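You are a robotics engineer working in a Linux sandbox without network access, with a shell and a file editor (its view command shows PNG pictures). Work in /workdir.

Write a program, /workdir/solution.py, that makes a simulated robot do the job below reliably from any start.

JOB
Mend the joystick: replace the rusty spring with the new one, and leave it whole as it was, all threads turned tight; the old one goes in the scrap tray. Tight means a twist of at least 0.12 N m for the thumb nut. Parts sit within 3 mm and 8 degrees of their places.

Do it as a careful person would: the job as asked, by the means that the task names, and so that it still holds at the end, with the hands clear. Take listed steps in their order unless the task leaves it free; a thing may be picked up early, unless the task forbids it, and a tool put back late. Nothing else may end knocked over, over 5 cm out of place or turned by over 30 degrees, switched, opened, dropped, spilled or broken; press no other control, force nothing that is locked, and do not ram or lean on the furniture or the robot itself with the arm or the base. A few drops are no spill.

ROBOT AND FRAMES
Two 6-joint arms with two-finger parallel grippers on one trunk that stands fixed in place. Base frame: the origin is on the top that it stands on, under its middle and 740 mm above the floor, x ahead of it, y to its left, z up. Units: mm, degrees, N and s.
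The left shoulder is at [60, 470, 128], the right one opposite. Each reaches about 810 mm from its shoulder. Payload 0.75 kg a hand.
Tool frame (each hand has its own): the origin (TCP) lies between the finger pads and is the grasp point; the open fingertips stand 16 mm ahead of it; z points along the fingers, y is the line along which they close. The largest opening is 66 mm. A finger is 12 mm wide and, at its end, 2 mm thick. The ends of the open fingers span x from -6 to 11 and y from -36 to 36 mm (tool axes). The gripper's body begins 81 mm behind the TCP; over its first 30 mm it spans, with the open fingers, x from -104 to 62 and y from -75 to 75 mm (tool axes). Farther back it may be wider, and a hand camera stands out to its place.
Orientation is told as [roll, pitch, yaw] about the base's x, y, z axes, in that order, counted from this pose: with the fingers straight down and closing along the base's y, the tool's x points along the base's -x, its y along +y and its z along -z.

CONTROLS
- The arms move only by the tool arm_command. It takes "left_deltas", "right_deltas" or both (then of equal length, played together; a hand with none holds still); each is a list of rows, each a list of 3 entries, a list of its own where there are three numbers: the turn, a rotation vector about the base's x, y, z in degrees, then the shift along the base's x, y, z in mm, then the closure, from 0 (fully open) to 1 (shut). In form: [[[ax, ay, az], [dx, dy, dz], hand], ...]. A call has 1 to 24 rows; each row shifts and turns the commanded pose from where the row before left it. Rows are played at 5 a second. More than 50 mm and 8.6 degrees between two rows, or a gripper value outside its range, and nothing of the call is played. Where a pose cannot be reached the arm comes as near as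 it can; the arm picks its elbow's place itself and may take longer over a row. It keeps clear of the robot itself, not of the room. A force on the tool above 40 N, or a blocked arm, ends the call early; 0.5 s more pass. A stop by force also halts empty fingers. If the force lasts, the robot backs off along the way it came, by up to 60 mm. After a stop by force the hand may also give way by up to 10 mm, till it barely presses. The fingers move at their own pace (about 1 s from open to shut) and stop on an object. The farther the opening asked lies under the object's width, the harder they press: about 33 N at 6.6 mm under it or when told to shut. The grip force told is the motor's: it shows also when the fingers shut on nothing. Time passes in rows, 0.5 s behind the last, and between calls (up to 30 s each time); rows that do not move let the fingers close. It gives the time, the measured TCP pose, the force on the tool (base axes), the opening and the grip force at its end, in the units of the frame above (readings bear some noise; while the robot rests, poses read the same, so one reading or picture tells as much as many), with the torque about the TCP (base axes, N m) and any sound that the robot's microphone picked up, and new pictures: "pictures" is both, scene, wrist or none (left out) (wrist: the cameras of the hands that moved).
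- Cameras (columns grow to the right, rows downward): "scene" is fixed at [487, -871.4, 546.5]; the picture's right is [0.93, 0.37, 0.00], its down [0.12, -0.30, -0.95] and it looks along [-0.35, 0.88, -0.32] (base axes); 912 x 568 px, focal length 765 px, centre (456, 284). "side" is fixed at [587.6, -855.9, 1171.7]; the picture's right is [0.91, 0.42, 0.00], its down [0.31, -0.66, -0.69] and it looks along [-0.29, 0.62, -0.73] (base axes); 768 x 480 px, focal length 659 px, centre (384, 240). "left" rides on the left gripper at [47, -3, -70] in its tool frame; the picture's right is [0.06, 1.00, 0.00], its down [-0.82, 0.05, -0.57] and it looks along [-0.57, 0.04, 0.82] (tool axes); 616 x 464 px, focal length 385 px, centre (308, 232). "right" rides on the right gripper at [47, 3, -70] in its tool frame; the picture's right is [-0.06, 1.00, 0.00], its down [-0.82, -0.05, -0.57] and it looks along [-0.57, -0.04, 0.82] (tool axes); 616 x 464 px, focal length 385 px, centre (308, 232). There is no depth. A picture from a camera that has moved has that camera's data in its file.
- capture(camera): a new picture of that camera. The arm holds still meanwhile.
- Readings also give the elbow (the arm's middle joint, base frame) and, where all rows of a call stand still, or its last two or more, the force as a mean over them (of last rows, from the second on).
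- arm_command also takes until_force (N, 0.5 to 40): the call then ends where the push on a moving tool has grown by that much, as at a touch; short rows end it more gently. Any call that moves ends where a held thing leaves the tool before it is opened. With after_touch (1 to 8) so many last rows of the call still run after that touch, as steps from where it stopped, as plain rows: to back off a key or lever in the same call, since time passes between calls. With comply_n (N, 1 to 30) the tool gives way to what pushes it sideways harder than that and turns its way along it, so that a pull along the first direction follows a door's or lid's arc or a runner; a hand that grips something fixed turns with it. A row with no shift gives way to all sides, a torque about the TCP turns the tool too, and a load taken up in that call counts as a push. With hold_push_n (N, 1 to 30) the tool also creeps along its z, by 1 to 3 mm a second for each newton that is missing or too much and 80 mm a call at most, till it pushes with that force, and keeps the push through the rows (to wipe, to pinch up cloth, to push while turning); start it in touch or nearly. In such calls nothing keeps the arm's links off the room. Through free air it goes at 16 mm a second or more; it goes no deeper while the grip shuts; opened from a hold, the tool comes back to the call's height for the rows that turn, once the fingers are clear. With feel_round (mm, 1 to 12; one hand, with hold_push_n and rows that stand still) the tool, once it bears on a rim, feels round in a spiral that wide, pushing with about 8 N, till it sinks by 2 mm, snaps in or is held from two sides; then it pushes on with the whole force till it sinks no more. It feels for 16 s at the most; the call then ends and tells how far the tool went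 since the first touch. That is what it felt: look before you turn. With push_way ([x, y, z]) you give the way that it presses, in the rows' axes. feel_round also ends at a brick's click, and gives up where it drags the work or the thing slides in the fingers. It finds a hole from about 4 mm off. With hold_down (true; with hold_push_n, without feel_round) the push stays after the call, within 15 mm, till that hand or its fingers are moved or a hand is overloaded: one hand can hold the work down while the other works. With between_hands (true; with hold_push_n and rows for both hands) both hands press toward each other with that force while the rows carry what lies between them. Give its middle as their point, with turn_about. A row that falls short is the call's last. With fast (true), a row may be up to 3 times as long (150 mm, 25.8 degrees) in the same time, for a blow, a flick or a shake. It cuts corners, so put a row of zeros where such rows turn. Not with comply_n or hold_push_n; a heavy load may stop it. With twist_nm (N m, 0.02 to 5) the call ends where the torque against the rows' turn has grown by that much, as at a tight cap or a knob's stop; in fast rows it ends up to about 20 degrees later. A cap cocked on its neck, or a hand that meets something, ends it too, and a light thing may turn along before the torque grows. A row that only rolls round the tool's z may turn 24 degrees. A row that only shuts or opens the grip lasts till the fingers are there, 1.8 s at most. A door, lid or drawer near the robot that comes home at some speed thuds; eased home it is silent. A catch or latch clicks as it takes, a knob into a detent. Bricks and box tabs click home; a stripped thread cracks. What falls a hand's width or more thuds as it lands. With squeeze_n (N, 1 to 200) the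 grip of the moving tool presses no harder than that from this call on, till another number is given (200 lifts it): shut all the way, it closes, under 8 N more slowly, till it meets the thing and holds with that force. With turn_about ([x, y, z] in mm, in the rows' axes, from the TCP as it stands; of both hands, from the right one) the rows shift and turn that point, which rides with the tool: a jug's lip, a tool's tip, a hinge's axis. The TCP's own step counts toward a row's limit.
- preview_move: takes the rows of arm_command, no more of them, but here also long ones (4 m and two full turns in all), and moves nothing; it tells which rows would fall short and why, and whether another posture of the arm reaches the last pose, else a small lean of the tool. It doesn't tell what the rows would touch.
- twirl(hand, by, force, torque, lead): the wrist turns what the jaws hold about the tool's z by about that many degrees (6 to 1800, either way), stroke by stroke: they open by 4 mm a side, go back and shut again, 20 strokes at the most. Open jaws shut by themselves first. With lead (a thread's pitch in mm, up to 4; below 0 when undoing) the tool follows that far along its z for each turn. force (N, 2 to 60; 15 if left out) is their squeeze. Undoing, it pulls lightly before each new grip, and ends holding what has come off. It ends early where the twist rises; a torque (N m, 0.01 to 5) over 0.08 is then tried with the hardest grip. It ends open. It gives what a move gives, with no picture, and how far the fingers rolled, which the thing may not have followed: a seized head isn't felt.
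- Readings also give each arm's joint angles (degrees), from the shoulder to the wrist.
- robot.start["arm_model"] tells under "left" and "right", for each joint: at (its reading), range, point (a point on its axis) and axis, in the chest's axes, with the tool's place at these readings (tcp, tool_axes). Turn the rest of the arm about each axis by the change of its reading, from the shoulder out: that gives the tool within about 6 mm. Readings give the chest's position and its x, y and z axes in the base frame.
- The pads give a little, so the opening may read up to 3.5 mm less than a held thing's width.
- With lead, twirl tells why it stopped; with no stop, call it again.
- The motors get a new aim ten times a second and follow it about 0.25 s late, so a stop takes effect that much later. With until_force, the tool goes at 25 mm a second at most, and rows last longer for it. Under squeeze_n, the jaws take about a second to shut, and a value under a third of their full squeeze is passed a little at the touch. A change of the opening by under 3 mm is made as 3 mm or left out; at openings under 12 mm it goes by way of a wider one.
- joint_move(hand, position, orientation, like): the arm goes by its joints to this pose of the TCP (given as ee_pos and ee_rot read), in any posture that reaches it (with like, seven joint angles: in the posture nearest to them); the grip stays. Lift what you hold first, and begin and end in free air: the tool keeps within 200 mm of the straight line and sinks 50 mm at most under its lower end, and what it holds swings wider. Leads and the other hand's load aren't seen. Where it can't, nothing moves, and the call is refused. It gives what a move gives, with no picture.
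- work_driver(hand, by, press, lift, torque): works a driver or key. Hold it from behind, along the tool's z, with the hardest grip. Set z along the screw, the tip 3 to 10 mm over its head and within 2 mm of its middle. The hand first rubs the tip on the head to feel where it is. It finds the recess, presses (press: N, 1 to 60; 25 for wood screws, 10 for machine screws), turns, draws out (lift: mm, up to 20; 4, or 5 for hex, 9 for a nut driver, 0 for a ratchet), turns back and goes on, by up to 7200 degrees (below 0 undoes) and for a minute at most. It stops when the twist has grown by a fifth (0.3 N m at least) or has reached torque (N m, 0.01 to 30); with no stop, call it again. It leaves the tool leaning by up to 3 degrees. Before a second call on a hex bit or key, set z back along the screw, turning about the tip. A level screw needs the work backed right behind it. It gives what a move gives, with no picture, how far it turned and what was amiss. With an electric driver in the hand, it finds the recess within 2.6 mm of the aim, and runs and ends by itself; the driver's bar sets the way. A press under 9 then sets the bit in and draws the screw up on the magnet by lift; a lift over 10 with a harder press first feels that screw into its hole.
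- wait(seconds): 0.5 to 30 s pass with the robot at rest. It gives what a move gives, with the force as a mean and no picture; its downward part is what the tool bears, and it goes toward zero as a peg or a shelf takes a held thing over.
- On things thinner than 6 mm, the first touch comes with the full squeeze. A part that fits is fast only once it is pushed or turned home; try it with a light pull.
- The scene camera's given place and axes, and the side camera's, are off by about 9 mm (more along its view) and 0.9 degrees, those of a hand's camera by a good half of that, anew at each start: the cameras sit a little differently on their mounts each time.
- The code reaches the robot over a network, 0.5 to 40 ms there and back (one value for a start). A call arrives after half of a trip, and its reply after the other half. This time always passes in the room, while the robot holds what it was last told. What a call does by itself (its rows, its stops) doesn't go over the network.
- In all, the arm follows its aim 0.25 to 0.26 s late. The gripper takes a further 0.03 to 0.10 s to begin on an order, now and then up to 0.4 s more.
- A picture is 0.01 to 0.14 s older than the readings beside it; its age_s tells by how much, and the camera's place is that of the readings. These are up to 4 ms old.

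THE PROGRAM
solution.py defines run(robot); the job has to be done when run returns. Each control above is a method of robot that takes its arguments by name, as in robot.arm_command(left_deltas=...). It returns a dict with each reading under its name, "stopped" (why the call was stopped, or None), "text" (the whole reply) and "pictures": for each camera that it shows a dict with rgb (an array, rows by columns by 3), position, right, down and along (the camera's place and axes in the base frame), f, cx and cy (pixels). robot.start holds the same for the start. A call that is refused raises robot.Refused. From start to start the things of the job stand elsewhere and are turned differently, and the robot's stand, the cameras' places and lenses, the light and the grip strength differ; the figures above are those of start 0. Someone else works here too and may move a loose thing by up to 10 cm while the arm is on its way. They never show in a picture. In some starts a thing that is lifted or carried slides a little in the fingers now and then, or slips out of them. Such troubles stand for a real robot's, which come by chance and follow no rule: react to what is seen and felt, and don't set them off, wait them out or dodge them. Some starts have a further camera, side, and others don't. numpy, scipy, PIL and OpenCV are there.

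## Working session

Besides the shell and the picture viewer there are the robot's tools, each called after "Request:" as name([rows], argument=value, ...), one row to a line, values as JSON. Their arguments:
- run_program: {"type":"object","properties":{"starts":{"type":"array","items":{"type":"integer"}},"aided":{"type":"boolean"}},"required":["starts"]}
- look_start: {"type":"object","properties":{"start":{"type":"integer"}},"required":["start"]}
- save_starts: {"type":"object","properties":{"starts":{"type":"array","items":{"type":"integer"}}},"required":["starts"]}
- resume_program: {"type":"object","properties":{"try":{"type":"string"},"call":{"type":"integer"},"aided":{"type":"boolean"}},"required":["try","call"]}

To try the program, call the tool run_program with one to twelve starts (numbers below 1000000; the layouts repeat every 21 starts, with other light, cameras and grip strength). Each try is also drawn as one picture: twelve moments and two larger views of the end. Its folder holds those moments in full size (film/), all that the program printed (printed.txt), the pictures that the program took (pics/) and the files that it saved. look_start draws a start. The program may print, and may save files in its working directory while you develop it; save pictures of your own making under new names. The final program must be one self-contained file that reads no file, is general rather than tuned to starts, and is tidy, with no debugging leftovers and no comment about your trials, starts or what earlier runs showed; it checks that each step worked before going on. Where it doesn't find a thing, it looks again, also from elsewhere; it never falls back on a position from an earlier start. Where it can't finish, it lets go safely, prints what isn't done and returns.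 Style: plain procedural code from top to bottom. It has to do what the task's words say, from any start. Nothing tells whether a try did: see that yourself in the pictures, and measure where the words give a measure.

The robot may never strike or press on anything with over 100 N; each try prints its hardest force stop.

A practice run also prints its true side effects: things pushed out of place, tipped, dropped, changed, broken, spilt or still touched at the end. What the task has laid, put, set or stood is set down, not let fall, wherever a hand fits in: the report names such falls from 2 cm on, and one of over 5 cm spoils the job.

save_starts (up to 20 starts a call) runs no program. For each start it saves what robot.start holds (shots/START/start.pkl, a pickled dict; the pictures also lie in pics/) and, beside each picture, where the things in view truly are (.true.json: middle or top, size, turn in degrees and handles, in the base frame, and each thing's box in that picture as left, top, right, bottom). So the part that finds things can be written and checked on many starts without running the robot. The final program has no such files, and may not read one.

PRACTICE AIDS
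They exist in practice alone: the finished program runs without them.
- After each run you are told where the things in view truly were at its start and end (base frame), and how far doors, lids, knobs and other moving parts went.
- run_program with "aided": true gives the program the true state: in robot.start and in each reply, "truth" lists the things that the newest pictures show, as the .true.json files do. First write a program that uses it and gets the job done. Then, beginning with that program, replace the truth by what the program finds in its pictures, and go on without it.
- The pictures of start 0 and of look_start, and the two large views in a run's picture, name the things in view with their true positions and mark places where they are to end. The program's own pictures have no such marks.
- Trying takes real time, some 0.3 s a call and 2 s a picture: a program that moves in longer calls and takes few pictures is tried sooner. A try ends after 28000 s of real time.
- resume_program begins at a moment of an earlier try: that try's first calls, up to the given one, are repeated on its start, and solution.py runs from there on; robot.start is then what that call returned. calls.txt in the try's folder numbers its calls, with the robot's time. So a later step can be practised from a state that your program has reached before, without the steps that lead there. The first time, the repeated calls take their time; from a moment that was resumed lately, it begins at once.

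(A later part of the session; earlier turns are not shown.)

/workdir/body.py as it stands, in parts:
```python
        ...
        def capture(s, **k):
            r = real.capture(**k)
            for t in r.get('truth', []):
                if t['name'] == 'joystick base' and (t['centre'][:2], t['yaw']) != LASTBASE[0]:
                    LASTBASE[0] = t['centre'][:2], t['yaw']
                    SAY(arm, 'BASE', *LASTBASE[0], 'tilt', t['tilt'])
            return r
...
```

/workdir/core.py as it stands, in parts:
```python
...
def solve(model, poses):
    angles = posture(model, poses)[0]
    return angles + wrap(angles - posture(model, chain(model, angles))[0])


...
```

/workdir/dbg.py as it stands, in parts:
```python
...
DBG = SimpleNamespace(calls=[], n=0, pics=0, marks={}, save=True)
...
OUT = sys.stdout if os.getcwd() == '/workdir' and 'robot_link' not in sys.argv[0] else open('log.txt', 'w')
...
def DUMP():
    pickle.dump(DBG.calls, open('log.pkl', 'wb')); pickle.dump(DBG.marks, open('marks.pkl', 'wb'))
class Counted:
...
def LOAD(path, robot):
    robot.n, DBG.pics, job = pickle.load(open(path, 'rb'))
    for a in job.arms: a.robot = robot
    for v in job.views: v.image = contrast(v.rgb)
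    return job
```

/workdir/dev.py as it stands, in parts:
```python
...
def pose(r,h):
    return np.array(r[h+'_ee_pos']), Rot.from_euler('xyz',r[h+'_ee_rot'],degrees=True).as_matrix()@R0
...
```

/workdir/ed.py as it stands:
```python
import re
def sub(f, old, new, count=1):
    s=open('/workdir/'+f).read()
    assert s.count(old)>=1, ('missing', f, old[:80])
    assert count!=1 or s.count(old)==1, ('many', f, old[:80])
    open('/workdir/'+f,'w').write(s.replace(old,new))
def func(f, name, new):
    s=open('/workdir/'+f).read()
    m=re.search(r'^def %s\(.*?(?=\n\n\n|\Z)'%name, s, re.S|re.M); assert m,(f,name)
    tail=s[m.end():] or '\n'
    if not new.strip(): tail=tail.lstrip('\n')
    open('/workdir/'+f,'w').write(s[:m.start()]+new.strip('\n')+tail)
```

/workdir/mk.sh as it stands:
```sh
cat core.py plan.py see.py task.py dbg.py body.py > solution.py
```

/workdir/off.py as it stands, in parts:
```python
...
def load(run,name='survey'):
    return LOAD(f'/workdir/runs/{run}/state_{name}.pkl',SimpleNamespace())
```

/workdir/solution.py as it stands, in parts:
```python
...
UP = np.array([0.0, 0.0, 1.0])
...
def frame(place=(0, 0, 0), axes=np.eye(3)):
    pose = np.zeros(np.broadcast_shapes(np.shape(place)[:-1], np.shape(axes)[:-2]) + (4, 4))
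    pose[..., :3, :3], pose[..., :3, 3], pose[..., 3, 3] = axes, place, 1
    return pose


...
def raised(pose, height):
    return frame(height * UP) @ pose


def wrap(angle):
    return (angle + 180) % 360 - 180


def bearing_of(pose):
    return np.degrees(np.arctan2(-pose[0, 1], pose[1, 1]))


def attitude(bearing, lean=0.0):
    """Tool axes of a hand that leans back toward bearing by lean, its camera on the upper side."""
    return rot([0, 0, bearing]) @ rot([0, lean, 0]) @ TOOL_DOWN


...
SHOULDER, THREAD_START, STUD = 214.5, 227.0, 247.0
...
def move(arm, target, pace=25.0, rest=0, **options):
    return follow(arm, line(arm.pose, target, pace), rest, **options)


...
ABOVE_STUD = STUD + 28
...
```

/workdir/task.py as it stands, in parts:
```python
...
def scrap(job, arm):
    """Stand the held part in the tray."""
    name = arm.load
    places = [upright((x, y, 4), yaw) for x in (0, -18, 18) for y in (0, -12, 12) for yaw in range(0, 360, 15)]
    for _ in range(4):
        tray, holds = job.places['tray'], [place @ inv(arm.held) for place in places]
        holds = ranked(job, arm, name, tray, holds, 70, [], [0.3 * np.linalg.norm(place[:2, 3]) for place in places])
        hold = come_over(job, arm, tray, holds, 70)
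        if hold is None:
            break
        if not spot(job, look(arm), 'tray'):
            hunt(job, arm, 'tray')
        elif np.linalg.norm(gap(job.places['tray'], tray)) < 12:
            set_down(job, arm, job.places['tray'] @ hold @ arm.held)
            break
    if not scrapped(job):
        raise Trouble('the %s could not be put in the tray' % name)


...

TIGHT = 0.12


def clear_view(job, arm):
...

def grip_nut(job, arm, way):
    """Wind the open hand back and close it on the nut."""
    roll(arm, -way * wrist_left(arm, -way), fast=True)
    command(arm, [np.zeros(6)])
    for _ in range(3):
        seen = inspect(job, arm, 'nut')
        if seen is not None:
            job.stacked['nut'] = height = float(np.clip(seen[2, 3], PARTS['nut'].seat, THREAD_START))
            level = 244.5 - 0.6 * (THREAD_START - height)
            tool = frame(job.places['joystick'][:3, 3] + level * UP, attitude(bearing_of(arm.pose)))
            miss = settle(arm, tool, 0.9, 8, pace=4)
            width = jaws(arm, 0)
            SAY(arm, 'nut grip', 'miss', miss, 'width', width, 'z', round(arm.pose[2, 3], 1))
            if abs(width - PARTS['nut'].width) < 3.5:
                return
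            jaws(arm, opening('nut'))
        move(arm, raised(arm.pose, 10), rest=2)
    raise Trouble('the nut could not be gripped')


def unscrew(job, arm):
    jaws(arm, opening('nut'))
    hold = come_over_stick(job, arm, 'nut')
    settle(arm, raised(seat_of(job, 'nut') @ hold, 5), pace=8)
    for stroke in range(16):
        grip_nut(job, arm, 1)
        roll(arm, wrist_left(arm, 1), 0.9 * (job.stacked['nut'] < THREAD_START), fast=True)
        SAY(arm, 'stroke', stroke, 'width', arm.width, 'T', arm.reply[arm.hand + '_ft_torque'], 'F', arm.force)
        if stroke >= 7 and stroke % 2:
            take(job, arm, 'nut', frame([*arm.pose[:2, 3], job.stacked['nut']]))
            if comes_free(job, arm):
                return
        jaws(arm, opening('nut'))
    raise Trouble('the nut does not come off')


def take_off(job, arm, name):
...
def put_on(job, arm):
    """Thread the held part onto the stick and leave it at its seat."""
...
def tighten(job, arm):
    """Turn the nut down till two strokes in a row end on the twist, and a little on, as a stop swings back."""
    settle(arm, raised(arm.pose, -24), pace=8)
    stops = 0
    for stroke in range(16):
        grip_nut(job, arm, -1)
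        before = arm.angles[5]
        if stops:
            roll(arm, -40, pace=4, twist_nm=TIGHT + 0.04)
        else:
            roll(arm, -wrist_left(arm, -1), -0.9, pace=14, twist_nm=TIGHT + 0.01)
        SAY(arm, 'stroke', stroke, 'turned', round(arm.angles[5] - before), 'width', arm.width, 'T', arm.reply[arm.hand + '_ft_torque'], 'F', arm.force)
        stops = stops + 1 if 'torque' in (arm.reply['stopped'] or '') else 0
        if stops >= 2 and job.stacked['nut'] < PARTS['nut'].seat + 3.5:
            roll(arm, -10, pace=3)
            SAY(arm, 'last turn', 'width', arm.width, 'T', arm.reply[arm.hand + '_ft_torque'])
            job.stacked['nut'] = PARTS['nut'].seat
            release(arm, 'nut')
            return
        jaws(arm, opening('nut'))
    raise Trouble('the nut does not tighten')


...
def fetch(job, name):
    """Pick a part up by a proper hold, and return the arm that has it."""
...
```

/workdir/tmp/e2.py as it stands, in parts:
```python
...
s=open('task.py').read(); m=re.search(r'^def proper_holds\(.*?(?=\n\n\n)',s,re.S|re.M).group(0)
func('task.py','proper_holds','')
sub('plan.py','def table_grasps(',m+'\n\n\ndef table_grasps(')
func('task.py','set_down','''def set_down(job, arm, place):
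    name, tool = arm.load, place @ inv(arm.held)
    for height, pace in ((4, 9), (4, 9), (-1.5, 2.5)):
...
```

```bash
cd /workdir && python3 - <<'E'
from ed import sub
sub('task.py','''def grip_nut(job, arm, way):
    """Wind the open hand back and close it on the nut."""''','''def grip_nut(job, arm, way, stand):
    """Wind the open hand back and close it on the nut, a little toward stand so that the base doesn't creep away."""''')
sub('task.py',"""            level = 244.5 - 0.6 * (THREAD_START - height)
            tool = frame(job.places['joystick'][:3, 3] + level * UP, attitude(bearing_of(arm.pose)))
""","""            x, y = job.places['joystick'][:2, 3] + np.clip((stand - job.places['joystick'])[:2, 3] / 3, -1.5, 1.5)
            tool = frame([x, y, 244.5 - 0.6 * (THREAD_START - height)], attitude(bearing_of(arm.pose)))
""")
sub('task.py',"""    for stroke in range(16):
        grip_nut(job, arm, 1)
""","""    stand = job.places['joystick']
    for stroke in range(16):
        grip_nut(job, arm, 1, stand)
""")
sub('task.py',"""    stops = 0
    for stroke in range(16):
        grip_nut(job, arm, -1)
""","""    stand, stops = job.places['joystick'], 0
    for stroke in range(16):
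        grip_nut(job, arm, -1, stand)
""")
sub('task.py',"twist_nm=TIGHT + 0.01","twist_nm=TIGHT - 0.03")
sub('strip.py',"""        grip_nut(job, arm, -1)
        before""","""        grip_nut(job, arm, -1, stand)
        before""")
sub('strip.py',"""        grip_nut(job, arm, -1)
\"\"\")""","""        grip_nut(job, arm, -1, stand)
\"\"\")""")
E
cat > tmp/body_creep.py <<'E'
import traceback
def TRUE(arm):
    for cam in ('scene', arm.hand):
        got = {x['name']: x for x in arm.robot.capture(camera=cam)['truth']}
        if 'stick head' in got and 'thumb nut' in got and 'rubber grip' in got:
            return np.array([*got['rubber grip']['centre'][:2], got['stick head']['yaw'], got['thumb nut']['yaw']])
_grip_nut, _roll = grip_nut, roll
NEW = [True]
def grip_nut(job, arm, way, stand):
    class Same:
        __array_ufunc__ = None
        def __sub__(s, other): return np.zeros((4, 4))
    return _grip_nut(job, arm, way, stand if NEW[0] else Same())
def roll(arm, *a, **k):
    if not NEW[0] and k.get('twist_nm', 1) < 0.12: k['twist_nm'] = 0.13
    j = arm.angles[5]; r = _roll(arm, *a, **k)
    if 'twist_nm' in k: STROKES.append('%d%s%s' % (j - arm.angles[5], '*' * bool(r['stopped']), '(w%.0f)' % arm.width if arm.width < 18.8 else ''))
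    return r
STROKES = []
def run(robot):
    robot = Counted(robot); DBG.save = False
    job = LOAD('/workdir/runs/%s/state_install_nut.pkl' % TRY, robot)
    try:
        arm = fetch(job, 'nut')
        for rep in range(6):
            NEW[0] = rep % 3 != 1
            put_on(job, arm); a = TRUE(arm); STROKES.clear()
            tighten(job, arm); b = TRUE(arm)
            print('new' if NEW[0] else 'old', 'undo', (a - last)[:3] if rep else '', 'tighten', (b - a)[:3], 'nut', wrap(b[3] - b[2] - a[3] + a[2]), len(STROKES), [s for s in STROKES if not re.fullmatch(r'3[12]\d', s)])
            last = b
            move(arm, raised(arm.pose, max(ABOVE_STUD + 18 - arm.pose[2, 3], 0)), pace=12)
            NEW[0] = (rep + 1) % 3 != 1
            if rep < 5: take_off(job, arm, 'nut')
    except Exception as e:
        traceback.print_exc()
    DUMP(); OUT.flush()
E
(cat tmp/body_creep.py; echo "TRY='049_start106'") > body.py; sh mk.sh; grep "CHECKPOINT install_nut" runs/049_start1*/log.txt runs/045_start1{02,10}/log.txt; ls runs/049_start106/state_install_nut.pkl
```

```text
runs/049_start106/log.txt:CHECKPOINT install_nut call 867
runs/049_start119/log.txt:CHECKPOINT install_nut call 817
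runs/045_start102/log.txt:CHECKPOINT install_nut call 866
runs/045_start110/log.txt:CHECKPOINT install_nut call 860
runs/049_start106/state_install_nut.pkl
```

Request:
resume_program(try="049_start106", call=867, aided=true)

```text
start 106: the program ran to its end; ended at 2720 s after 1085 calls; force stops 0; side effects: fs base was pushed out of place; picture: runs/050_start106/film.png
truly, at the start (base frame, mm): new spring middle [22.0, 248.0, 15.0], turned -38.0 degrees; spring cup middle [150.0, 100.0, 88.0], turned -90.0 degrees; spacer collar middle [150.0, 100.0, 104.0], turned -90.0 degrees; hand rest middle [150.0, 100.0, 120.0], turned -90.0 degrees; rubber grip middle [150.0, 100.0, 158.0], turned -90.0 degrees; stick head middle [148.0, 100.0, 204.0], turned -90.0 degrees; thumb nut middle [150.0, 100.0, 229.0], turned -90.0 degrees; end cap middle [150.0, 100.0, 246.0], turned -90.0 degrees; rusty spring middle [150.0, 100.0, 65.0], turned -90.0 degrees; scrap top [80.0, -200.0, 4.0], turned -90.0 degrees; joystick leaflet middle [484.0, 341.0, 133.0], turned -96.0 degrees; pliers middle [453.0, -443.0, 8.0], turned -75.0 degrees; torch middle [600.0, -400.0, 22.0], turned -100.0 degrees; joystick base middle [150.0, 100.0, 123.0], turned -90.0 degrees
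truly, at the end (base frame, mm): new spring middle [146.0, 158.0, 65.0], turned -40.0 degrees; spring cup middle [146.0, 157.0, 88.0], turned -114.0 degrees; spacer collar middle [146.0, 157.0, 104.0], turned -114.0 degrees; hand rest middle [146.0, 158.0, 120.0], turned -115.0 degrees; rubber grip middle [146.0, 158.0, 158.0], turned -115.0 degrees; stick head middle [145.0, 158.0, 204.0], turned -114.0 degrees; thumb nut middle [146.0, 157.0, 229.0], turned 158.0 degrees; end cap middle [298.0, 93.0, 8.0], turned -67.0 degrees; rusty spring middle [80.0, -200.0, 19.0], turned -42.0 degrees; scrap top [80.0, -200.0, 4.0], turned -90.0 degrees; joystick base middle [146.0, 157.0, 123.0], turned -114.0 degrees; pliers middle [453.0, -443.0, 8.0], turned -75.0 degrees; joystick leaflet middle [484.0, 341.0, 133.0], turned -96.0 degrees
new undo  tighten [-2.  4. -3.] nut -1.0 8 ['253*', '11*']
old undo [ 0. 12.  1.] tighten [-7. 11. -6.] nut -3.0 8 ['249*', '33*']
new undo [0. 1. 0.] tighten [-1.  5. -5.] nut -2.0 8 ['255*', '12*']
new undo [-1.  4.  0.] tighten [ 4.  5. -9.] nut -2.0 8 ['271*', '2*']
old undo [-1.  6.  0.] tighten [ 4.  3. -4.] nut -2.0 8 ['260*', '20*']
new undo [-1.  2.  2.] tighten [ 2.  0. -1.] nut -1.0 8 ['239*', '6*']
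```

```bash
cd /workdir && python3 - <<'E'
import glob,re,pickle,numpy as np
np.set_printoptions(precision=2,suppress=True,linewidth=200)
rows=[]
for f in sorted(glob.glob('runs/04[1359]*/log.txt')):
    t=open(f).read()
    try: L=pickle.load(open(f.replace('log.txt','log.pkl'),'rb'))
    except Exception: continue
    def pose_at(tt): return min((c for c in L if c['hand']=='left'),key=lambda c:abs(c['time_s']-tt))['pose']
    out=[]
    for step in ('remove nut','install nut'):
        m=re.search(r'===== %s(.*?)inspect nut'%step,t,re.S)
        if not m: continue
        S=re.findall(r' t(\d+)\] stick \d+ \[.*?\] \[(.*?)\]',m.group(1))
        if len(S)<2: continue
        a,b=pose_at(float(S[-2][0])),pose_at(float(S[-1][0])); g=np.array(S[-1][1].split(),float)
        A=(b-a)[:2,:2]
        if abs(np.linalg.det(A))>2: out.append(np.linalg.solve(A,g[:2]))
        else: out.append(np.full(2,np.nan))
    if len(out)==2: rows.append(np.r_[out[0],out[1]]); 
R=np.array(rows); print(len(R)); print('mean',np.nanmean(R,0),'median',np.nanmedian(R,0),'sd',np.nanstd(R,0)); print(R[-14:].T)
E
```

```text
29
mean [-0.82  0.06 -0.84  0.09] median [-0.78  0.11 -0.82  0.14] sd [0.22 0.28 0.2  0.3 ]
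[[-0.69 -0.81 -0.71 -0.64 -0.93 -0.78 -1.2  -0.64 -1.01 -1.02 -0.48 -0.7  -1.1  -1.  ]
 [ 0.31  0.33  0.37 -0.05  0.12  0.29 -0.    0.16  0.11  0.08 -0.17 -1.15 -0.18  0.15]
 [-0.78 -1.04 -0.82 -0.8  -0.87 -0.71 -1.12 -0.71 -0.81 -0.94 -0.56 -0.74 -1.17 -1.21]
 [ 0.35  0.06  0.32 -0.29  0.23  0.12 -0.01  0.41  0.    0.06 -0.25 -1.13 -0.15  0.14]]
```

```bash
cd /workdir && python3 - <<'E'
from ed import sub
sub('task.py',"""            x, y = job.places['joystick'][:2, 3] + np.clip((stand - job.places['joystick'])[:2, 3] / 3, -1.5, 1.5)
""","""            axis = job.places['joystick'][:2, 3] + SIGHTING_OFFSET * arm.pose[:2, 0]
            x, y = axis + np.clip((stand[:2, 3] - axis) / 3, -1.5, 1.5)
""")
sub('task.py',"TIGHT = 0.12\n","TIGHT = 0.12\nSIGHTING_OFFSET = 0.8\n")
s=open('tmp/body_creep.py').read()
a=s.index('def grip_nut'); b=s.index('def roll')
s=s[:a]+s[b:]
s=s.replace("rep % 3 != 1","True").replace("(rep + 1) % 3 != 1","True").replace("range(6)","range(4)").replace("rep < 5","rep < 3")
open('tmp/body_creep.py','w').write(s)
E
(cat tmp/body_creep.py; echo "TRY='049_start106'") > body.py; sh mk.sh
```

```text
(no output)
```

Request:
resume_program(try="049_start106", call=867, aided=true)

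```text
start 106: the program ran to its end; ended at 2179 s after 717 calls; force stops 0; side effects: none; picture: runs/051_start106/film.png
truly, at the start (base frame, mm): new spring middle [22.0, 248.0, 15.0], turned -38.0 degrees; spring cup middle [150.0, 100.0, 88.0], turned -90.0 degrees; spacer collar middle [150.0, 100.0, 104.0], turned -90.0 degrees; hand rest middle [150.0, 100.0, 120.0], turned -90.0 degrees; rubber grip middle [150.0, 100.0, 158.0], turned -90.0 degrees; stick head middle [148.0, 100.0, 204.0], turned -90.0 degrees; thumb nut middle [150.0, 100.0, 229.0], turned -90.0 degrees; end cap middle [150.0, 100.0, 246.0], turned -90.0 degrees; rusty spring middle [150.0, 100.0, 65.0], turned -90.0 degrees; scrap top [80.0, -200.0, 4.0], turned -90.0 degrees; joystick leaflet middle [484.0, 341.0, 133.0], turned -96.0 degrees; pliers middle [453.0, -443.0, 8.0], turned -75.0 degrees; torch middle [600.0, -400.0, 22.0], turned -100.0 degrees; joystick base middle [150.0, 100.0, 123.0], turned -90.0 degrees
truly, at the end (base frame, mm): new spring middle [153.0, 109.0, 65.0], turned -18.0 degrees; spring cup middle [152.0, 108.0, 88.0], turned -92.0 degrees; spacer collar middle [152.0, 108.0, 104.0], turned -92.0 degrees; hand rest middle [152.0, 109.0, 120.0], turned -93.0 degrees; rubber grip middle [152.0, 109.0, 158.0], turned -93.0 degrees; stick head middle [151.0, 109.0, 204.0], turned -93.0 degrees; thumb nut middle [153.0, 108.0, 229.0], turned 47.0 degrees; end cap middle [298.0, 93.0, 8.0], turned -67.0 degrees; rusty spring middle [80.0, -200.0, 19.0], turned -42.0 degrees; scrap top [80.0, -200.0, 4.0], turned -90.0 degrees; joystick base middle [153.0, 108.0, 123.0], turned -92.0 degrees; pliers middle [453.0, -443.0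, 8.0], turned -75.0 degrees; scrap tray middle [80.0, -200.0, 13.0], turned -90.0 degrees
new undo  tighten [ 1.  0. -1.] nut -1.0 8 ['245*', '10*']
new undo [1. 3. 2.] tighten [-1.  2. -2.] nut -1.0 8 ['245*', '4*']
new undo [ 0. -1. -1.] tighten [ 1.  0. -1.] nut -2.0 8 ['246*', '5*']
new undo [0. 0. 0.] tighten [ 1.  0. -1.] nut -1.0 8 ['247*', '26*']
```

```bash
cd /workdir && python3 - <<'E'
from ed import sub
sub('task.py',"TIGHT = 0.12\nSIGHTING_OFFSET = 0.8\n","TIGHT = 0.12  # N m\nSIGHTING_OFFSET = 0.8  # mm along the tool's x from where the camera sees the stick close below to where it is\n")
E
cp tmp/body_main.py body.py; python3 strip.py && python3 lint.py solution.py; grep -cE "SAY|DBG|LOG|PIC|DRAW|open\(|pickle|truth" solution.py; awk 'length>120' solution.py; sed -n '/^def grip_nut/,/^def take_off/p;/^def tighten/,/^# ---/p' solution.py; mkdir -p old/v052; cp core.py plan.py see.py task.py main.py solution.py old/v052/
```

```text
unused top [] dup set()
0
def grip_nut(job, arm, way, stand):
    """Wind the open hand back and close it on the nut, a little toward stand so that the base doesn't creep away."""
    roll(arm, -way * wrist_left(arm, -way), fast=True)
    command(arm, [np.zeros(6)])
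    for _ in range(3):
        seen = inspect(job, arm, 'nut')
        if seen is not None:
            job.stacked['nut'] = height = float(np.clip(seen[2, 3], PARTS['nut'].seat, THREAD_START))
            axis = job.places['joystick'][:2, 3] + SIGHTING_OFFSET * arm.pose[:2, 0]
            x, y = axis + np.clip((stand[:2, 3] - axis) / 3, -1.5, 1.5)
            tool = frame([x, y, 244.5 - 0.6 * (THREAD_START - height)], attitude(bearing_of(arm.pose)))
            settle(arm, tool, 0.9, 8, pace=4)
            if abs(jaws(arm, 0) - PARTS['nut'].width) < 3.5:
                return
            jaws(arm, opening('nut'))
        move(arm, raised(arm.pose, 10), rest=2)
    raise Trouble('the nut could not be gripped')


def unscrew(job, arm):
    jaws(arm, opening('nut'))
    hold = come_over_stick(job, arm, 'nut')
    settle(arm, raised(seat_of(job, 'nut') @ hold, 5), pace=8)
    stand = job.places['joystick']
    for stroke in range(16):
        grip_nut(job, arm, 1, stand)
        roll(arm, wrist_left(arm, 1), 0.9 * (job.stacked['nut'] < THREAD_START), fast=True)
        if stroke >= 7 and stroke % 2:
            take(job, arm, 'nut', frame([*arm.pose[:2, 3], job.stacked['nut']]))
            if comes_free(job, arm):
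                return
        jaws(arm, opening('nut'))
    raise Trouble('the nut does not come off')


def take_off(job, arm, name):
def tighten(job, arm):
    """Turn the nut down till two strokes in a row end on the twist, and a little on, as a stop swings back."""
    settle(arm, raised(arm.pose, -24), pace=8)
    stand, stops = job.places['joystick'], 0
    for _ in range(16):
        grip_nut(job, arm, -1, stand)
        if stops:
            roll(arm, -40, pace=4, twist_nm=TIGHT + 0.04)
        else:
            roll(arm, -wrist_left(arm, -1), -0.9, pace=14, twist_nm=TIGHT - 0.03)
        stops = stops + 1 if 'torque' in (arm.reply['stopped'] or '') else 0
        if stops >= 2 and job.stacked['nut'] < PARTS['nut'].seat + 3.5:
            roll(arm, -10, pace=3)
            job.stacked['nut'] = PARTS['nut'].seat
            release(arm, 'nut')
            return
        jaws(arm, opening('nut'))
    raise Trouble('the nut does not tighten')


# ---------------------------------------------------------------- the job
```

Request:
run_program(starts=[124,125,126,127,128,129,130,131,132,133,134,135])

```text
start 124: the program ran to its end; ended at 1386 s after 1039 calls; force stops 0; side effects: none; picture: runs/052_start124/film.png
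truly, at the start (base frame, mm): new spring middle [33.0, 142.0, 15.0], turned 7.0 degrees; spring cup middle [150.0, 100.0, 88.0], turned -90.0 degrees; spacer collar middle [150.0, 100.0, 104.0], turned -90.0 degrees; hand rest middle [150.0, 100.0, 120.0], turned -90.0 degrees; rubber grip middle [150.0, 100.0, 158.0], turned -90.0 degrees; stick head middle [148.0, 100.0, 204.0], turned -90.0 degrees; thumb nut middle [150.0, 100.0, 229.0], turned -90.0 degrees; end cap middle [150.0, 100.0, 246.0], turned -90.0 degrees; rusty spring middle [150.0, 100.0, 65.0], turned -90.0 degrees; scrap top [80.0, -200.0, 4.0], turned -90.0 degrees; pliers middle [453.0, -443.0, 8.0], turned -75.0 degrees; joystick leaflet middle [423.0, 465.0, 133.0], turned -94.0 degrees; torch middle [600.0, -400.0, 22.0], turned -100.0 degrees; joystick base middle [150.0, 100.0, 123.0], turned -90.0 degrees
truly, at the end (base frame, mm): new spring middle [150.0, 104.0, 65.0], turned -173.0 degrees; spring cup middle [149.0, 104.0, 88.0], turned -101.0 degrees; spacer collar middle [150.0, 105.0, 104.0], turned -90.0 degrees; hand rest middle [149.0, 104.0, 120.0], turned -90.0 degrees; rubber grip middle [150.0, 104.0, 158.0], turned -90.0 degrees; stick head middle [149.0, 104.0, 204.0], turned -91.0 degrees; thumb nut middle [150.0, 104.0, 229.0], turned 111.0 degrees; end cap middle [150.0, 104.0, 246.0], turned -100.0 degrees; rusty spring middle [77.0, -200.0, 19.0], turned -43.0 degrees; scrap top [80.0, -200.0, 4.0], turned -90.0 degrees; joystick leaflet middle [423.0, 465.0, 133.0], turned -94.0 degrees; pliers middle [453.0, -443.0, 8.0], turned -75.0 degrees
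The joystick is mended.

start 125: the program ran to its end; ended at 1377 s after 1008 calls; force stops 0; side effects: none; picture: runs/052_start125/film.png
truly, at the start (base frame, mm): new spring middle [196.0, 292.0, 15.0], turned -113.0 degrees; spring cup middle [150.0, 100.0, 88.0], turned -90.0 degrees; spacer collar middle [150.0, 100.0, 104.0], turned -90.0 degrees; hand rest middle [150.0, 100.0, 120.0], turned -90.0 degrees; rubber grip middle [150.0, 100.0, 158.0], turned -90.0 degrees; stick head middle [148.0, 100.0, 204.0], turned -90.0 degrees; thumb nut middle [150.0, 100.0, 229.0], turned -90.0 degrees; end cap middle [150.0, 100.0, 246.0], turned -90.0 degrees; rusty spring middle [150.0, 100.0, 65.0], turned -90.0 degrees; scrap top [80.0, -200.0, 4.0], turned -90.0 degrees; joystick leaflet middle [397.0, 443.0, 133.0], turned -76.0 degrees; pliers middle [453.0, -443.0, 8.0], turned -75.0 degrees; joystick base middle [150.0, 100.0, 123.0], turned -90.0 degrees; torch middle [600.0, -400.0, 22.0], turned -100.0 degrees
truly, at the end (base frame, mm): new spring middle [150.0, 101.0, 65.0], turned -64.0 degrees; spring cup middle [150.0, 102.0, 88.0], turned -100.0 degrees; spacer collar middle [150.0, 102.0, 104.0], turned -90.0 degrees; hand rest middle [149.0, 102.0, 120.0], turned -90.0 degrees; rubber grip middle [150.0, 102.0, 158.0], turned -90.0 degrees; stick head middle [148.0, 102.0, 204.0], turned -89.0 degrees; thumb nut middle [150.0, 102.0, 229.0], turned 132.0 degrees; end cap middle [150.0, 102.0, 246.0], turned -91.0 degrees; rusty spring middle [81.0, -200.0, 19.0], turned -41.0 degrees; scrap top [80.0, -200.0, 4.0], turned -90.0 degrees; joystick leaflet middle [397.0, 443.0, 133.0], turned -76.0 degrees;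 pliers middle [453.0, -443.0, 8.0], turned -75.0 degrees
The joystick is mended.

start 126: the program ran to its end; ended at 1358 s after 1044 calls; force stops 0; side effects: none; picture: runs/052_start126/film.png
truly, at the start (base frame, mm): new spring middle [247.0, -160.0, 15.0], turned 172.0 degrees; spring cup middle [150.0, 100.0, 88.0], turned 90.0 degrees; spacer collar middle [150.0, 100.0, 104.0], turned 90.0 degrees; hand rest middle [150.0, 100.0, 120.0], turned 90.0 degrees; rubber grip middle [150.0, 100.0, 158.0], turned 90.0 degrees; stick head middle [152.0, 100.0, 204.0], turned 90.0 degrees; thumb nut middle [150.0, 100.0, 229.0], turned 90.0 degrees; end cap middle [150.0, 100.0, 246.0], turned 90.0 degrees; rusty spring middle [150.0, 100.0, 65.0], turned 90.0 degrees; scrap top [220.0, 400.0, 4.0], turned 90.0 degrees; scrap tray middle [220.0, 400.0, 13.0], turned 90.0 degrees; joystick base middle [150.0, 100.0, 123.0], turned 90.0 degrees
truly, at the end (base frame, mm): new spring middle [149.0, 102.0, 65.0], turned 57.0 degrees; spring cup middle [149.0, 101.0, 88.0], turned 84.0 degrees; spacer collar middle [150.0, 101.0, 104.0], turned 80.0 degrees; hand rest middle [150.0, 101.0, 120.0], turned 90.0 degrees; rubber grip middle [150.0, 101.0, 158.0], turned 91.0 degrees; stick head middle [152.0, 101.0, 204.0], turned 90.0 degrees; thumb nut middle [150.0, 101.0, 229.0], turned -79.0 degrees; end cap middle [150.0, 101.0, 246.0], turned 97.0 degrees; rusty spring middle [219.0, 399.0, 19.0], turned 90.0 degrees; scrap top [220.0, 400.0, 4.0], turned 90.0 degrees; scrap tray middle [220.0, 400.0, 13.0], turned 90.0 degrees
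The joystick is mended.

start 127: the program ran to its end; ended at 1308 s after 1013 calls; force stops 0; side effects: none; picture: runs/052_start127/film.png
truly, at the start (base frame, mm): new spring middle [22.0, 248.0, 15.0], turned -38.0 degrees; spring cup middle [150.0, 100.0, 88.0], turned -90.0 degrees; spacer collar middle [150.0, 100.0, 104.0], turned -90.0 degrees; hand rest middle [150.0, 100.0, 120.0], turned -90.0 degrees; rubber grip middle [150.0, 100.0, 158.0], turned -90.0 degrees; stick head middle [148.0, 100.0, 204.0], turned -90.0 degrees; thumb nut middle [150.0, 100.0, 229.0], turned -90.0 degrees; end cap middle [150.0, 100.0, 246.0], turned -90.0 degrees; rusty spring middle [150.0, 100.0, 65.0], turned -90.0 degrees; scrap top [80.0, -200.0, 4.0], turned -90.0 degrees; joystick leaflet middle [484.0, 341.0, 133.0], turned -96.0 degrees; pliers middle [453.0, -443.0, 8.0], turned -75.0 degrees; joystick base middle [150.0, 100.0, 123.0], turned -90.0 degrees; torch middle [600.0, -400.0, 22.0], turned -100.0 degrees
truly, at the end (base frame, mm): new spring middle [141.0, 105.0, 65.0], turned 68.0 degrees; spring cup middle [141.0, 106.0, 88.0], turned -89.0 degrees; spacer collar middle [141.0, 106.0, 104.0], turned -89.0 degrees; hand rest middle [141.0, 106.0, 120.0], turned -96.0 degrees; rubber grip middle [141.0, 106.0, 158.0], turned -95.0 degrees; stick head middle [140.0, 106.0, 204.0], turned -95.0 degrees; thumb nut middle [141.0, 106.0, 229.0], turned 121.0 degrees; end cap middle [141.0, 106.0, 246.0], turned -84.0 degrees; rusty spring middle [80.0, -201.0, 19.0], turned -41.0 degrees; scrap top [80.0, -200.0, 4.0], turned -90.0 degrees; joystick leaflet middle [484.0, 341.0, 133.0], turned -96.0 degrees; pliers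 middle [453.0, -443.0, 8.0], turned -75.0 degrees
The joystick is mended.

start 128: the program ran to its end; ended at 1411 s after 1063 calls; force stops 0; side effects: none; picture: runs/052_start128/film.png
truly, at the start (base frame, mm): new spring middle [135.0, 337.0, 15.0], turned -89.0 degrees; spring cup middle [100.0, 150.0, 88.0], turned -90.0 degrees; spacer collar middle [100.0, 150.0, 104.0], turned -90.0 degrees; hand rest middle [100.0, 150.0, 120.0], turned -90.0 degrees; rubber grip middle [100.0, 150.0, 158.0], turned -90.0 degrees; stick head middle [98.0, 150.0, 204.0], turned -90.0 degrees; thumb nut middle [100.0, 150.0, 229.0], turned -90.0 degrees; end cap middle [100.0, 150.0, 246.0], turned -90.0 degrees; rusty spring middle [100.0, 150.0, 65.0], turned -90.0 degrees; scrap top [30.0, -150.0, 4.0], turned -90.0 degrees; pliers middle [403.0, -393.0, 8.0], turned -75.0 degrees; joystick leaflet middle [480.0, 418.0, 133.0], turned -93.0 degrees; torch middle [550.0, -350.0, 22.0], turned -100.0 degrees; joystick base middle [100.0, 150.0, 123.0], turned -90.0 degrees
truly, at the end (base frame, mm): new spring middle [101.0, 151.0, 65.0], turned -62.0 degrees; spring cup middle [101.0, 152.0, 88.0], turned -92.0 degrees; hand rest middle [100.0, 151.0, 120.0], turned -89.0 degrees; rubber grip middle [101.0, 151.0, 158.0], turned -89.0 degrees; stick head middle [100.0, 151.0, 204.0], turned -89.0 degrees; thumb nut middle [101.0, 151.0, 229.0], turned 124.0 degrees; end cap middle [101.0, 151.0, 246.0], turned -83.0 degrees; rusty spring middle [28.0, -151.0, 19.0], turned -10.0 degrees; scrap top [30.0, -150.0, 4.0], turned -90.0 degrees; joystick leaflet middle [480.0, 418.0, 133.0], turned -93.0 degrees; pliers middle [403.0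, -393.0, 8.0], turned -75.0 degrees; torch middle [550.0, -350.0, 22.0], turned -100.0 degrees
Looking for the rest, which is not where it was.
The joystick is mended.

start 129: the program ran to its end; ended at 1331 s after 1011 calls; force stops 0; side effects: none; picture: runs/052_start129/film.png
truly, at the start (base frame, mm): new spring middle [97.0, 287.0, 15.0], turned -51.0 degrees; spring cup middle [100.0, 150.0, 88.0], turned -90.0 degrees; spacer collar middle [100.0, 150.0, 104.0], turned -90.0 degrees; hand rest middle [100.0, 150.0, 120.0], turned -90.0 degrees; rubber grip middle [100.0, 150.0, 158.0], turned -90.0 degrees; stick head middle [98.0, 150.0, 204.0], turned -90.0 degrees; thumb nut middle [100.0, 150.0, 229.0], turned -90.0 degrees; end cap middle [100.0, 150.0, 246.0], turned -90.0 degrees; rusty spring middle [100.0, 150.0, 65.0], turned -90.0 degrees; scrap top [30.0, -150.0, 4.0], turned -90.0 degrees; pliers middle [403.0, -393.0, 8.0], turned -75.0 degrees; joystick leaflet middle [389.0, 527.0, 133.0], turned -102.0 degrees; torch middle [550.0, -350.0, 22.0], turned -100.0 degrees; joystick base middle [100.0, 150.0, 123.0], turned -90.0 degrees
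truly, at the end (base frame, mm): new spring middle [99.0, 151.0, 65.0], turned 9.0 degrees; spring cup middle [100.0, 152.0, 88.0], turned -91.0 degrees; spacer collar middle [100.0, 152.0, 104.0], turned -99.0 degrees; hand rest middle [100.0, 151.0, 120.0], turned -90.0 degrees; rubber grip middle [99.0, 151.0, 158.0], turned -90.0 degrees; stick head middle [98.0, 151.0, 204.0], turned -91.0 degrees; thumb nut middle [100.0, 151.0, 229.0], turned 164.0 degrees; end cap middle [100.0, 151.0, 246.0], turned -112.0 degrees; rusty spring middle [30.0, -150.0, 19.0], turned 170.0 degrees; scrap top [30.0, -150.0, 4.0], turned -90.0 degrees; joystick leaflet middle [389.0, 527.0, 133.0], turned -102.0 degrees; pliers middle [403.0, -393.0, 8.0], turned -75.0 degrees; torch middle [550.0, -350.0, 22.0], turned -100.0 degrees
The joystick is mended.

start 130: the program ran to its end; ended at 1322 s after 1019 calls; force stops 0; side effects: none; picture: runs/052_start130/film.png
truly, at the start (base frame, mm): new spring middle [36.0, 299.0, 15.0], turned -126.0 degrees; spring cup middle [150.0, 100.0, 88.0], turned -90.0 degrees; spacer collar middle [150.0, 100.0, 104.0], turned -90.0 degrees; hand rest middle [150.0, 100.0, 120.0], turned -90.0 degrees; rubber grip middle [150.0, 100.0, 158.0], turned -90.0 degrees; stick head middle [148.0, 100.0, 204.0], turned -90.0 degrees; thumb nut middle [150.0, 100.0, 229.0], turned -90.0 degrees; end cap middle [150.0, 100.0, 246.0], turned -90.0 degrees; rusty spring middle [150.0, 100.0, 65.0], turned -90.0 degrees; scrap top [80.0, -200.0, 4.0], turned -90.0 degrees; pliers middle [453.0, -443.0, 8.0], turned -75.0 degrees; joystick leaflet middle [387.0, 506.0, 133.0], turned -72.0 degrees; torch middle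 [600.0, -400.0, 22.0], turned -100.0 degrees; joystick base middle [150.0, 100.0, 123.0], turned -90.0 degrees
truly, at the end (base frame, mm): new spring middle [149.0, 102.0, 65.0], turned -26.0 degrees; spring cup middle [149.0, 102.0, 88.0], turned -100.0 degrees; spacer collar middle [149.0, 102.0, 104.0], turned -95.0 degrees; hand rest middle [149.0, 102.0, 120.0], turned -92.0 degrees; rubber grip middle [150.0, 102.0, 158.0], turned -92.0 degrees; stick head middle [147.0, 102.0, 204.0], turned -92.0 degrees; thumb nut middle [149.0, 101.0, 229.0], turned -156.0 degrees; end cap middle [149.0, 101.0, 246.0], turned -88.0 degrees; rusty spring middle [80.0, -200.0, 19.0], turned -44.0 degrees; scrap top [80.0, -200.0, 4.0], turned -90.0 degrees; joystick leaflet middle [387.0, 506.0, 133.0], turned -72.0 degrees; pliers middle [453.0, -443.0, 8.0], turned -75.0 degrees
The joystick is mended.

start 131: the program ran to its end; ended at 1462 s after 1054 calls; force stops 0; side effects: none; picture: runs/052_start131/film.png
truly, at the start (base frame, mm): new spring middle [14.0, 248.0, 15.0], turned -48.0 degrees; spring cup middle [150.0, 50.0, 88.0], turned -90.0 degrees; spacer collar middle [150.0, 50.0, 104.0], turned -90.0 degrees; hand rest middle [150.0, 50.0, 120.0], turned -90.0 degrees; rubber grip middle [150.0, 50.0, 158.0], turned -90.0 degrees; stick head middle [148.0, 50.0, 204.0], turned -90.0 degrees; thumb nut middle [150.0, 50.0, 229.0], turned -90.0 degrees; end cap middle [150.0, 50.0, 246.0], turned -90.0 degrees; rusty spring middle [150.0, 50.0, 65.0], turned -90.0 degrees; scrap top [80.0, -250.0, 4.0], turned -90.0 degrees; joystick leaflet middle [383.0, 339.0, 133.0], turned -89.0 degrees; pliers middle [453.0,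 -493.0, 8.0], turned -75.0 degrees; joystick base middle [150.0, 50.0, 123.0], turned -90.0 degrees; torch middle [600.0, -450.0, 22.0], turned -100.0 degrees; scrap tray middle [80.0, -250.0, 13.0], turned -90.0 degrees
truly, at the end (base frame, mm): new spring middle [149.0, 53.0, 65.0], turned 104.0 degrees; spring cup middle [150.0, 52.0, 88.0], turned -99.0 degrees; spacer collar middle [149.0, 52.0, 104.0], turned -101.0 degrees; hand rest middle [149.0, 52.0, 120.0], turned -90.0 degrees; rubber grip middle [150.0, 52.0, 158.0], turned -90.0 degrees; stick head middle [148.0, 52.0, 204.0], turned -90.0 degrees; thumb nut middle [149.0, 52.0, 229.0], turned 114.0 degrees; end cap middle [149.0, 52.0, 246.0], turned -10.0 degrees; rusty spring middle [80.0, -251.0, 19.0], turned -60.0 degrees; scrap top [80.0, -250.0, 4.0], turned -90.0 degrees; joystick leaflet middle [383.0, 339.0, 133.0], turned -89.0 degrees; pliers middle [453.0, -493.0, 8.0], turned -75.0 degrees
Looking for the grip, which is not where it was.
The joystick is mended.

start 132: the program ran to its end; ended at 1341 s after 1027 calls; force stops 0; side effects: none; picture: runs/052_start132/film.png
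truly, at the start (base frame, mm): new spring middle [78.0, 340.0, 15.0], turned 112.0 degrees; spring cup middle [150.0, 150.0, 88.0], turned -90.0 degrees; spacer collar middle [150.0, 150.0, 104.0], turned -90.0 degrees; hand rest middle [150.0, 150.0, 120.0], turned -90.0 degrees; rubber grip middle [150.0, 150.0, 158.0], turned -90.0 degrees; stick head middle [148.0, 150.0, 204.0], turned -90.0 degrees; thumb nut middle [150.0, 150.0, 229.0], turned -90.0 degrees; end cap middle [150.0, 150.0, 246.0], turned -90.0 degrees; rusty spring middle [150.0, 150.0, 65.0], turned -90.0 degrees; scrap top [80.0, -150.0, 4.0], turned -90.0 degrees; joystick leaflet middle [480.0, 362.0, 133.0], turned -105.0 degrees; pliers middle [453.0, -393.0, 8.0], turned -75.0 degrees; joystick base middle [150.0, 150.0, 123.0], turned -90.0 degrees; torch middle [600.0, -350.0, 22.0], turned -100.0 degrees
truly, at the end (base frame, mm): new spring middle [148.0, 157.0, 65.0], turned 32.0 degrees; spring cup middle [148.0, 158.0, 88.0], turned -93.0 degrees; spacer collar middle [147.0, 158.0, 104.0], turned -95.0 degrees; hand rest middle [148.0, 158.0, 120.0], turned -91.0 degrees; rubber grip middle [148.0, 158.0, 158.0], turned -91.0 degrees; stick head middle [146.0, 158.0, 204.0], turned -91.0 degrees; thumb nut middle [148.0, 158.0, 229.0], turned 162.0 degrees; end cap middle [148.0, 158.0, 246.0], turned -102.0 degrees; rusty spring middle [79.0, -150.0, 19.0], turned 8.0 degrees; scrap top [80.0, -150.0, 4.0], turned -90.0 degrees; joystick leaflet middle [480.0, 362.0, 133.0], turned -105.0 degrees; pliers middle [453.0, -393.0, 8.0], turned -75.0 degrees
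The joystick is mended.

start 133: the program ran to its end; ended at 1311 s after 992 calls; force stops 0; side effects: none; picture: runs/052_start133/film.png
truly, at the start (base frame, mm): new spring middle [143.0, 226.0, 15.0], turned 92.0 degrees; spring cup middle [150.0, 100.0, 88.0], turned -90.0 degrees; spacer collar middle [150.0, 100.0, 104.0], turned -90.0 degrees; hand rest middle [150.0, 100.0, 120.0], turned -90.0 degrees; rubber grip middle [150.0, 100.0, 158.0], turned -90.0 degrees; stick head middle [148.0, 100.0, 204.0], turned -90.0 degrees; thumb nut middle [150.0, 100.0, 229.0], turned -90.0 degrees; end cap middle [150.0, 100.0, 246.0], turned -90.0 degrees; rusty spring middle [150.0, 100.0, 65.0], turned -90.0 degrees; scrap top [80.0, -200.0, 4.0], turned -90.0 degrees; joystick leaflet middle [390.0, 277.0, 133.0], turned -89.0 degrees; pliers middle [453.0, -443.0, 8.0], turned -75.0 degrees; joystick base middle [150.0, 100.0, 123.0], turned -90.0 degrees; torch middle [600.0, -400.0, 22.0], turned -100.0 degrees
truly, at the end (base frame, mm): new spring middle [150.0, 101.0, 65.0], turned -137.0 degrees; spring cup middle [150.0, 100.0, 88.0], turned -90.0 degrees; spacer collar middle [151.0, 100.0, 104.0], turned -88.0 degrees; hand rest middle [151.0, 101.0, 120.0], turned -90.0 degrees; rubber grip middle [151.0, 101.0, 158.0], turned -90.0 degrees; stick head middle [149.0, 101.0, 204.0], turned -90.0 degrees; thumb nut middle [150.0, 100.0, 229.0], turned 54.0 degrees; end cap middle [150.0, 100.0, 246.0], turned -91.0 degrees; rusty spring middle [80.0, -200.0, 19.0], turned -41.0 degrees; scrap top [80.0, -200.0, 4.0], turned -90.0 degrees; joystick leaflet middle [390.0, 277.0, 133.0], turned -89.0 degrees; pliers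 middle [453.0, -443.0, 8.0], turned -75.0 degrees
The joystick is mended.

start 134: the program ran to its end; ended at 1345 s after 1017 calls; force stops 0; side effects: none; picture: runs/052_start134/film.png
truly, at the start (base frame, mm): new spring middle [21.0, 267.0, 15.0], turned -41.0 degrees; spring cup middle [150.0, 100.0, 88.0], turned -90.0 degrees; spacer collar middle [150.0, 100.0, 104.0], turned -90.0 degrees; hand rest middle [150.0, 100.0, 120.0], turned -90.0 degrees; rubber grip middle [150.0, 100.0, 158.0], turned -90.0 degrees; stick head middle [148.0, 100.0, 204.0], turned -90.0 degrees; thumb nut middle [150.0, 100.0, 229.0], turned -90.0 degrees; end cap middle [150.0, 100.0, 246.0], turned -90.0 degrees; rusty spring middle [150.0, 100.0, 65.0], turned -90.0 degrees; scrap top [80.0, -200.0, 4.0], turned -90.0 degrees; joystick leaflet middle [370.0, 342.0, 133.0], turned -83.0 degrees; pliers middle [453.0, -443.0, 8.0], turned -75.0 degrees; joystick base middle [150.0, 100.0, 123.0], turned -90.0 degrees; torch middle [600.0, -400.0, 22.0], turned -100.0 degrees
truly, at the end (base frame, mm): new spring middle [151.0, 102.0, 65.0], turned -104.0 degrees; spring cup middle [152.0, 103.0, 88.0], turned -93.0 degrees; spacer collar middle [152.0, 103.0, 104.0], turned -88.0 degrees; hand rest middle [152.0, 104.0, 120.0], turned -89.0 degrees; rubber grip middle [152.0, 104.0, 158.0], turned -88.0 degrees; stick head middle [150.0, 104.0, 204.0], turned -88.0 degrees; thumb nut middle [152.0, 103.0, 229.0], turned 121.0 degrees; end cap middle [152.0, 103.0, 246.0], turned -115.0 degrees; rusty spring middle [80.0, -201.0, 19.0], turned -41.0 degrees; scrap top [80.0, -200.0, 4.0], turned -90.0 degrees; joystick leaflet middle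 [370.0, 342.0, 133.0], turned -83.0 degrees; pliers middle [453.0, -443.0, 8.0], turned -75.0 degrees
The joystick is mended.

start 135: the program ran to its end; ended at 1486 s after 1157 calls; force stops 0; side effects: none; picture: runs/052_start135/film.png
truly, at the start (base frame, mm): new spring middle [265.0, -185.0, 15.0], turned 167.0 degrees; spring cup middle [150.0, 100.0, 88.0], turned 90.0 degrees; spacer collar middle [150.0, 100.0, 104.0], turned 90.0 degrees; hand rest middle [150.0, 100.0, 120.0], turned 90.0 degrees; rubber grip middle [150.0, 100.0, 158.0], turned 90.0 degrees; stick head middle [152.0, 100.0, 204.0], turned 90.0 degrees; thumb nut middle [150.0, 100.0, 229.0], turned 90.0 degrees; end cap middle [150.0, 100.0, 246.0], turned 90.0 degrees; rusty spring middle [150.0, 100.0, 65.0], turned 90.0 degrees; scrap top [220.0, 400.0, 4.0], turned 90.0 degrees; scrap tray middle [220.0, 400.0, 13.0], turned 90.0 degrees; joystick base middle [150.0, 100.0, 123.0], turned 90.0 degrees
truly, at the end (base frame, mm): new spring middle [150.0, 102.0, 65.0], turned 54.0 degrees; spring cup middle [148.0, 102.0, 88.0], turned 79.0 degrees; spacer collar middle [149.0, 102.0, 104.0], turned 85.0 degrees; hand rest middle [149.0, 102.0, 120.0], turned 89.0 degrees; rubber grip middle [148.0, 101.0, 158.0], turned 89.0 degrees; stick head middle [150.0, 101.0, 204.0], turned 89.0 degrees; thumb nut middle [149.0, 101.0, 229.0], turned -66.0 degrees; end cap middle [149.0, 101.0, 246.0], turned 98.0 degrees; rusty spring middle [218.0, 402.0, 19.0], turned 91.0 degrees; scrap top [220.0, 400.0, 4.0], turned 90.0 degrees; scrap tray middle [220.0, 400.0, 13.0], turned 90.0 degrees
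The joystick is mended.
```

```bash
cd /workdir && cmp solution.py old/v052/solution.py && echo same && wc solution.py && python3 -m py_compile solution.py && echo ok && ls runs | tail -14 && ls runs/052_start128 && cat runs/052_start128/printed.txt && grep -nE "open\(|truth|pickle|imwrite|\.save\(" solution.py
```

```text
same
 1814 10598 81680 solution.py
ok
051_start106
052_start124
052_start125
052_start126
052_start127
052_start128
052_start129
052_start130
052_start131
052_start132
052_start133
052_start134
052_start135
zz
calls.txt
film
film.png
pics
printed.txt
solution.py
Looking for the rest, which is not where it was.
The joystick is mended.
```

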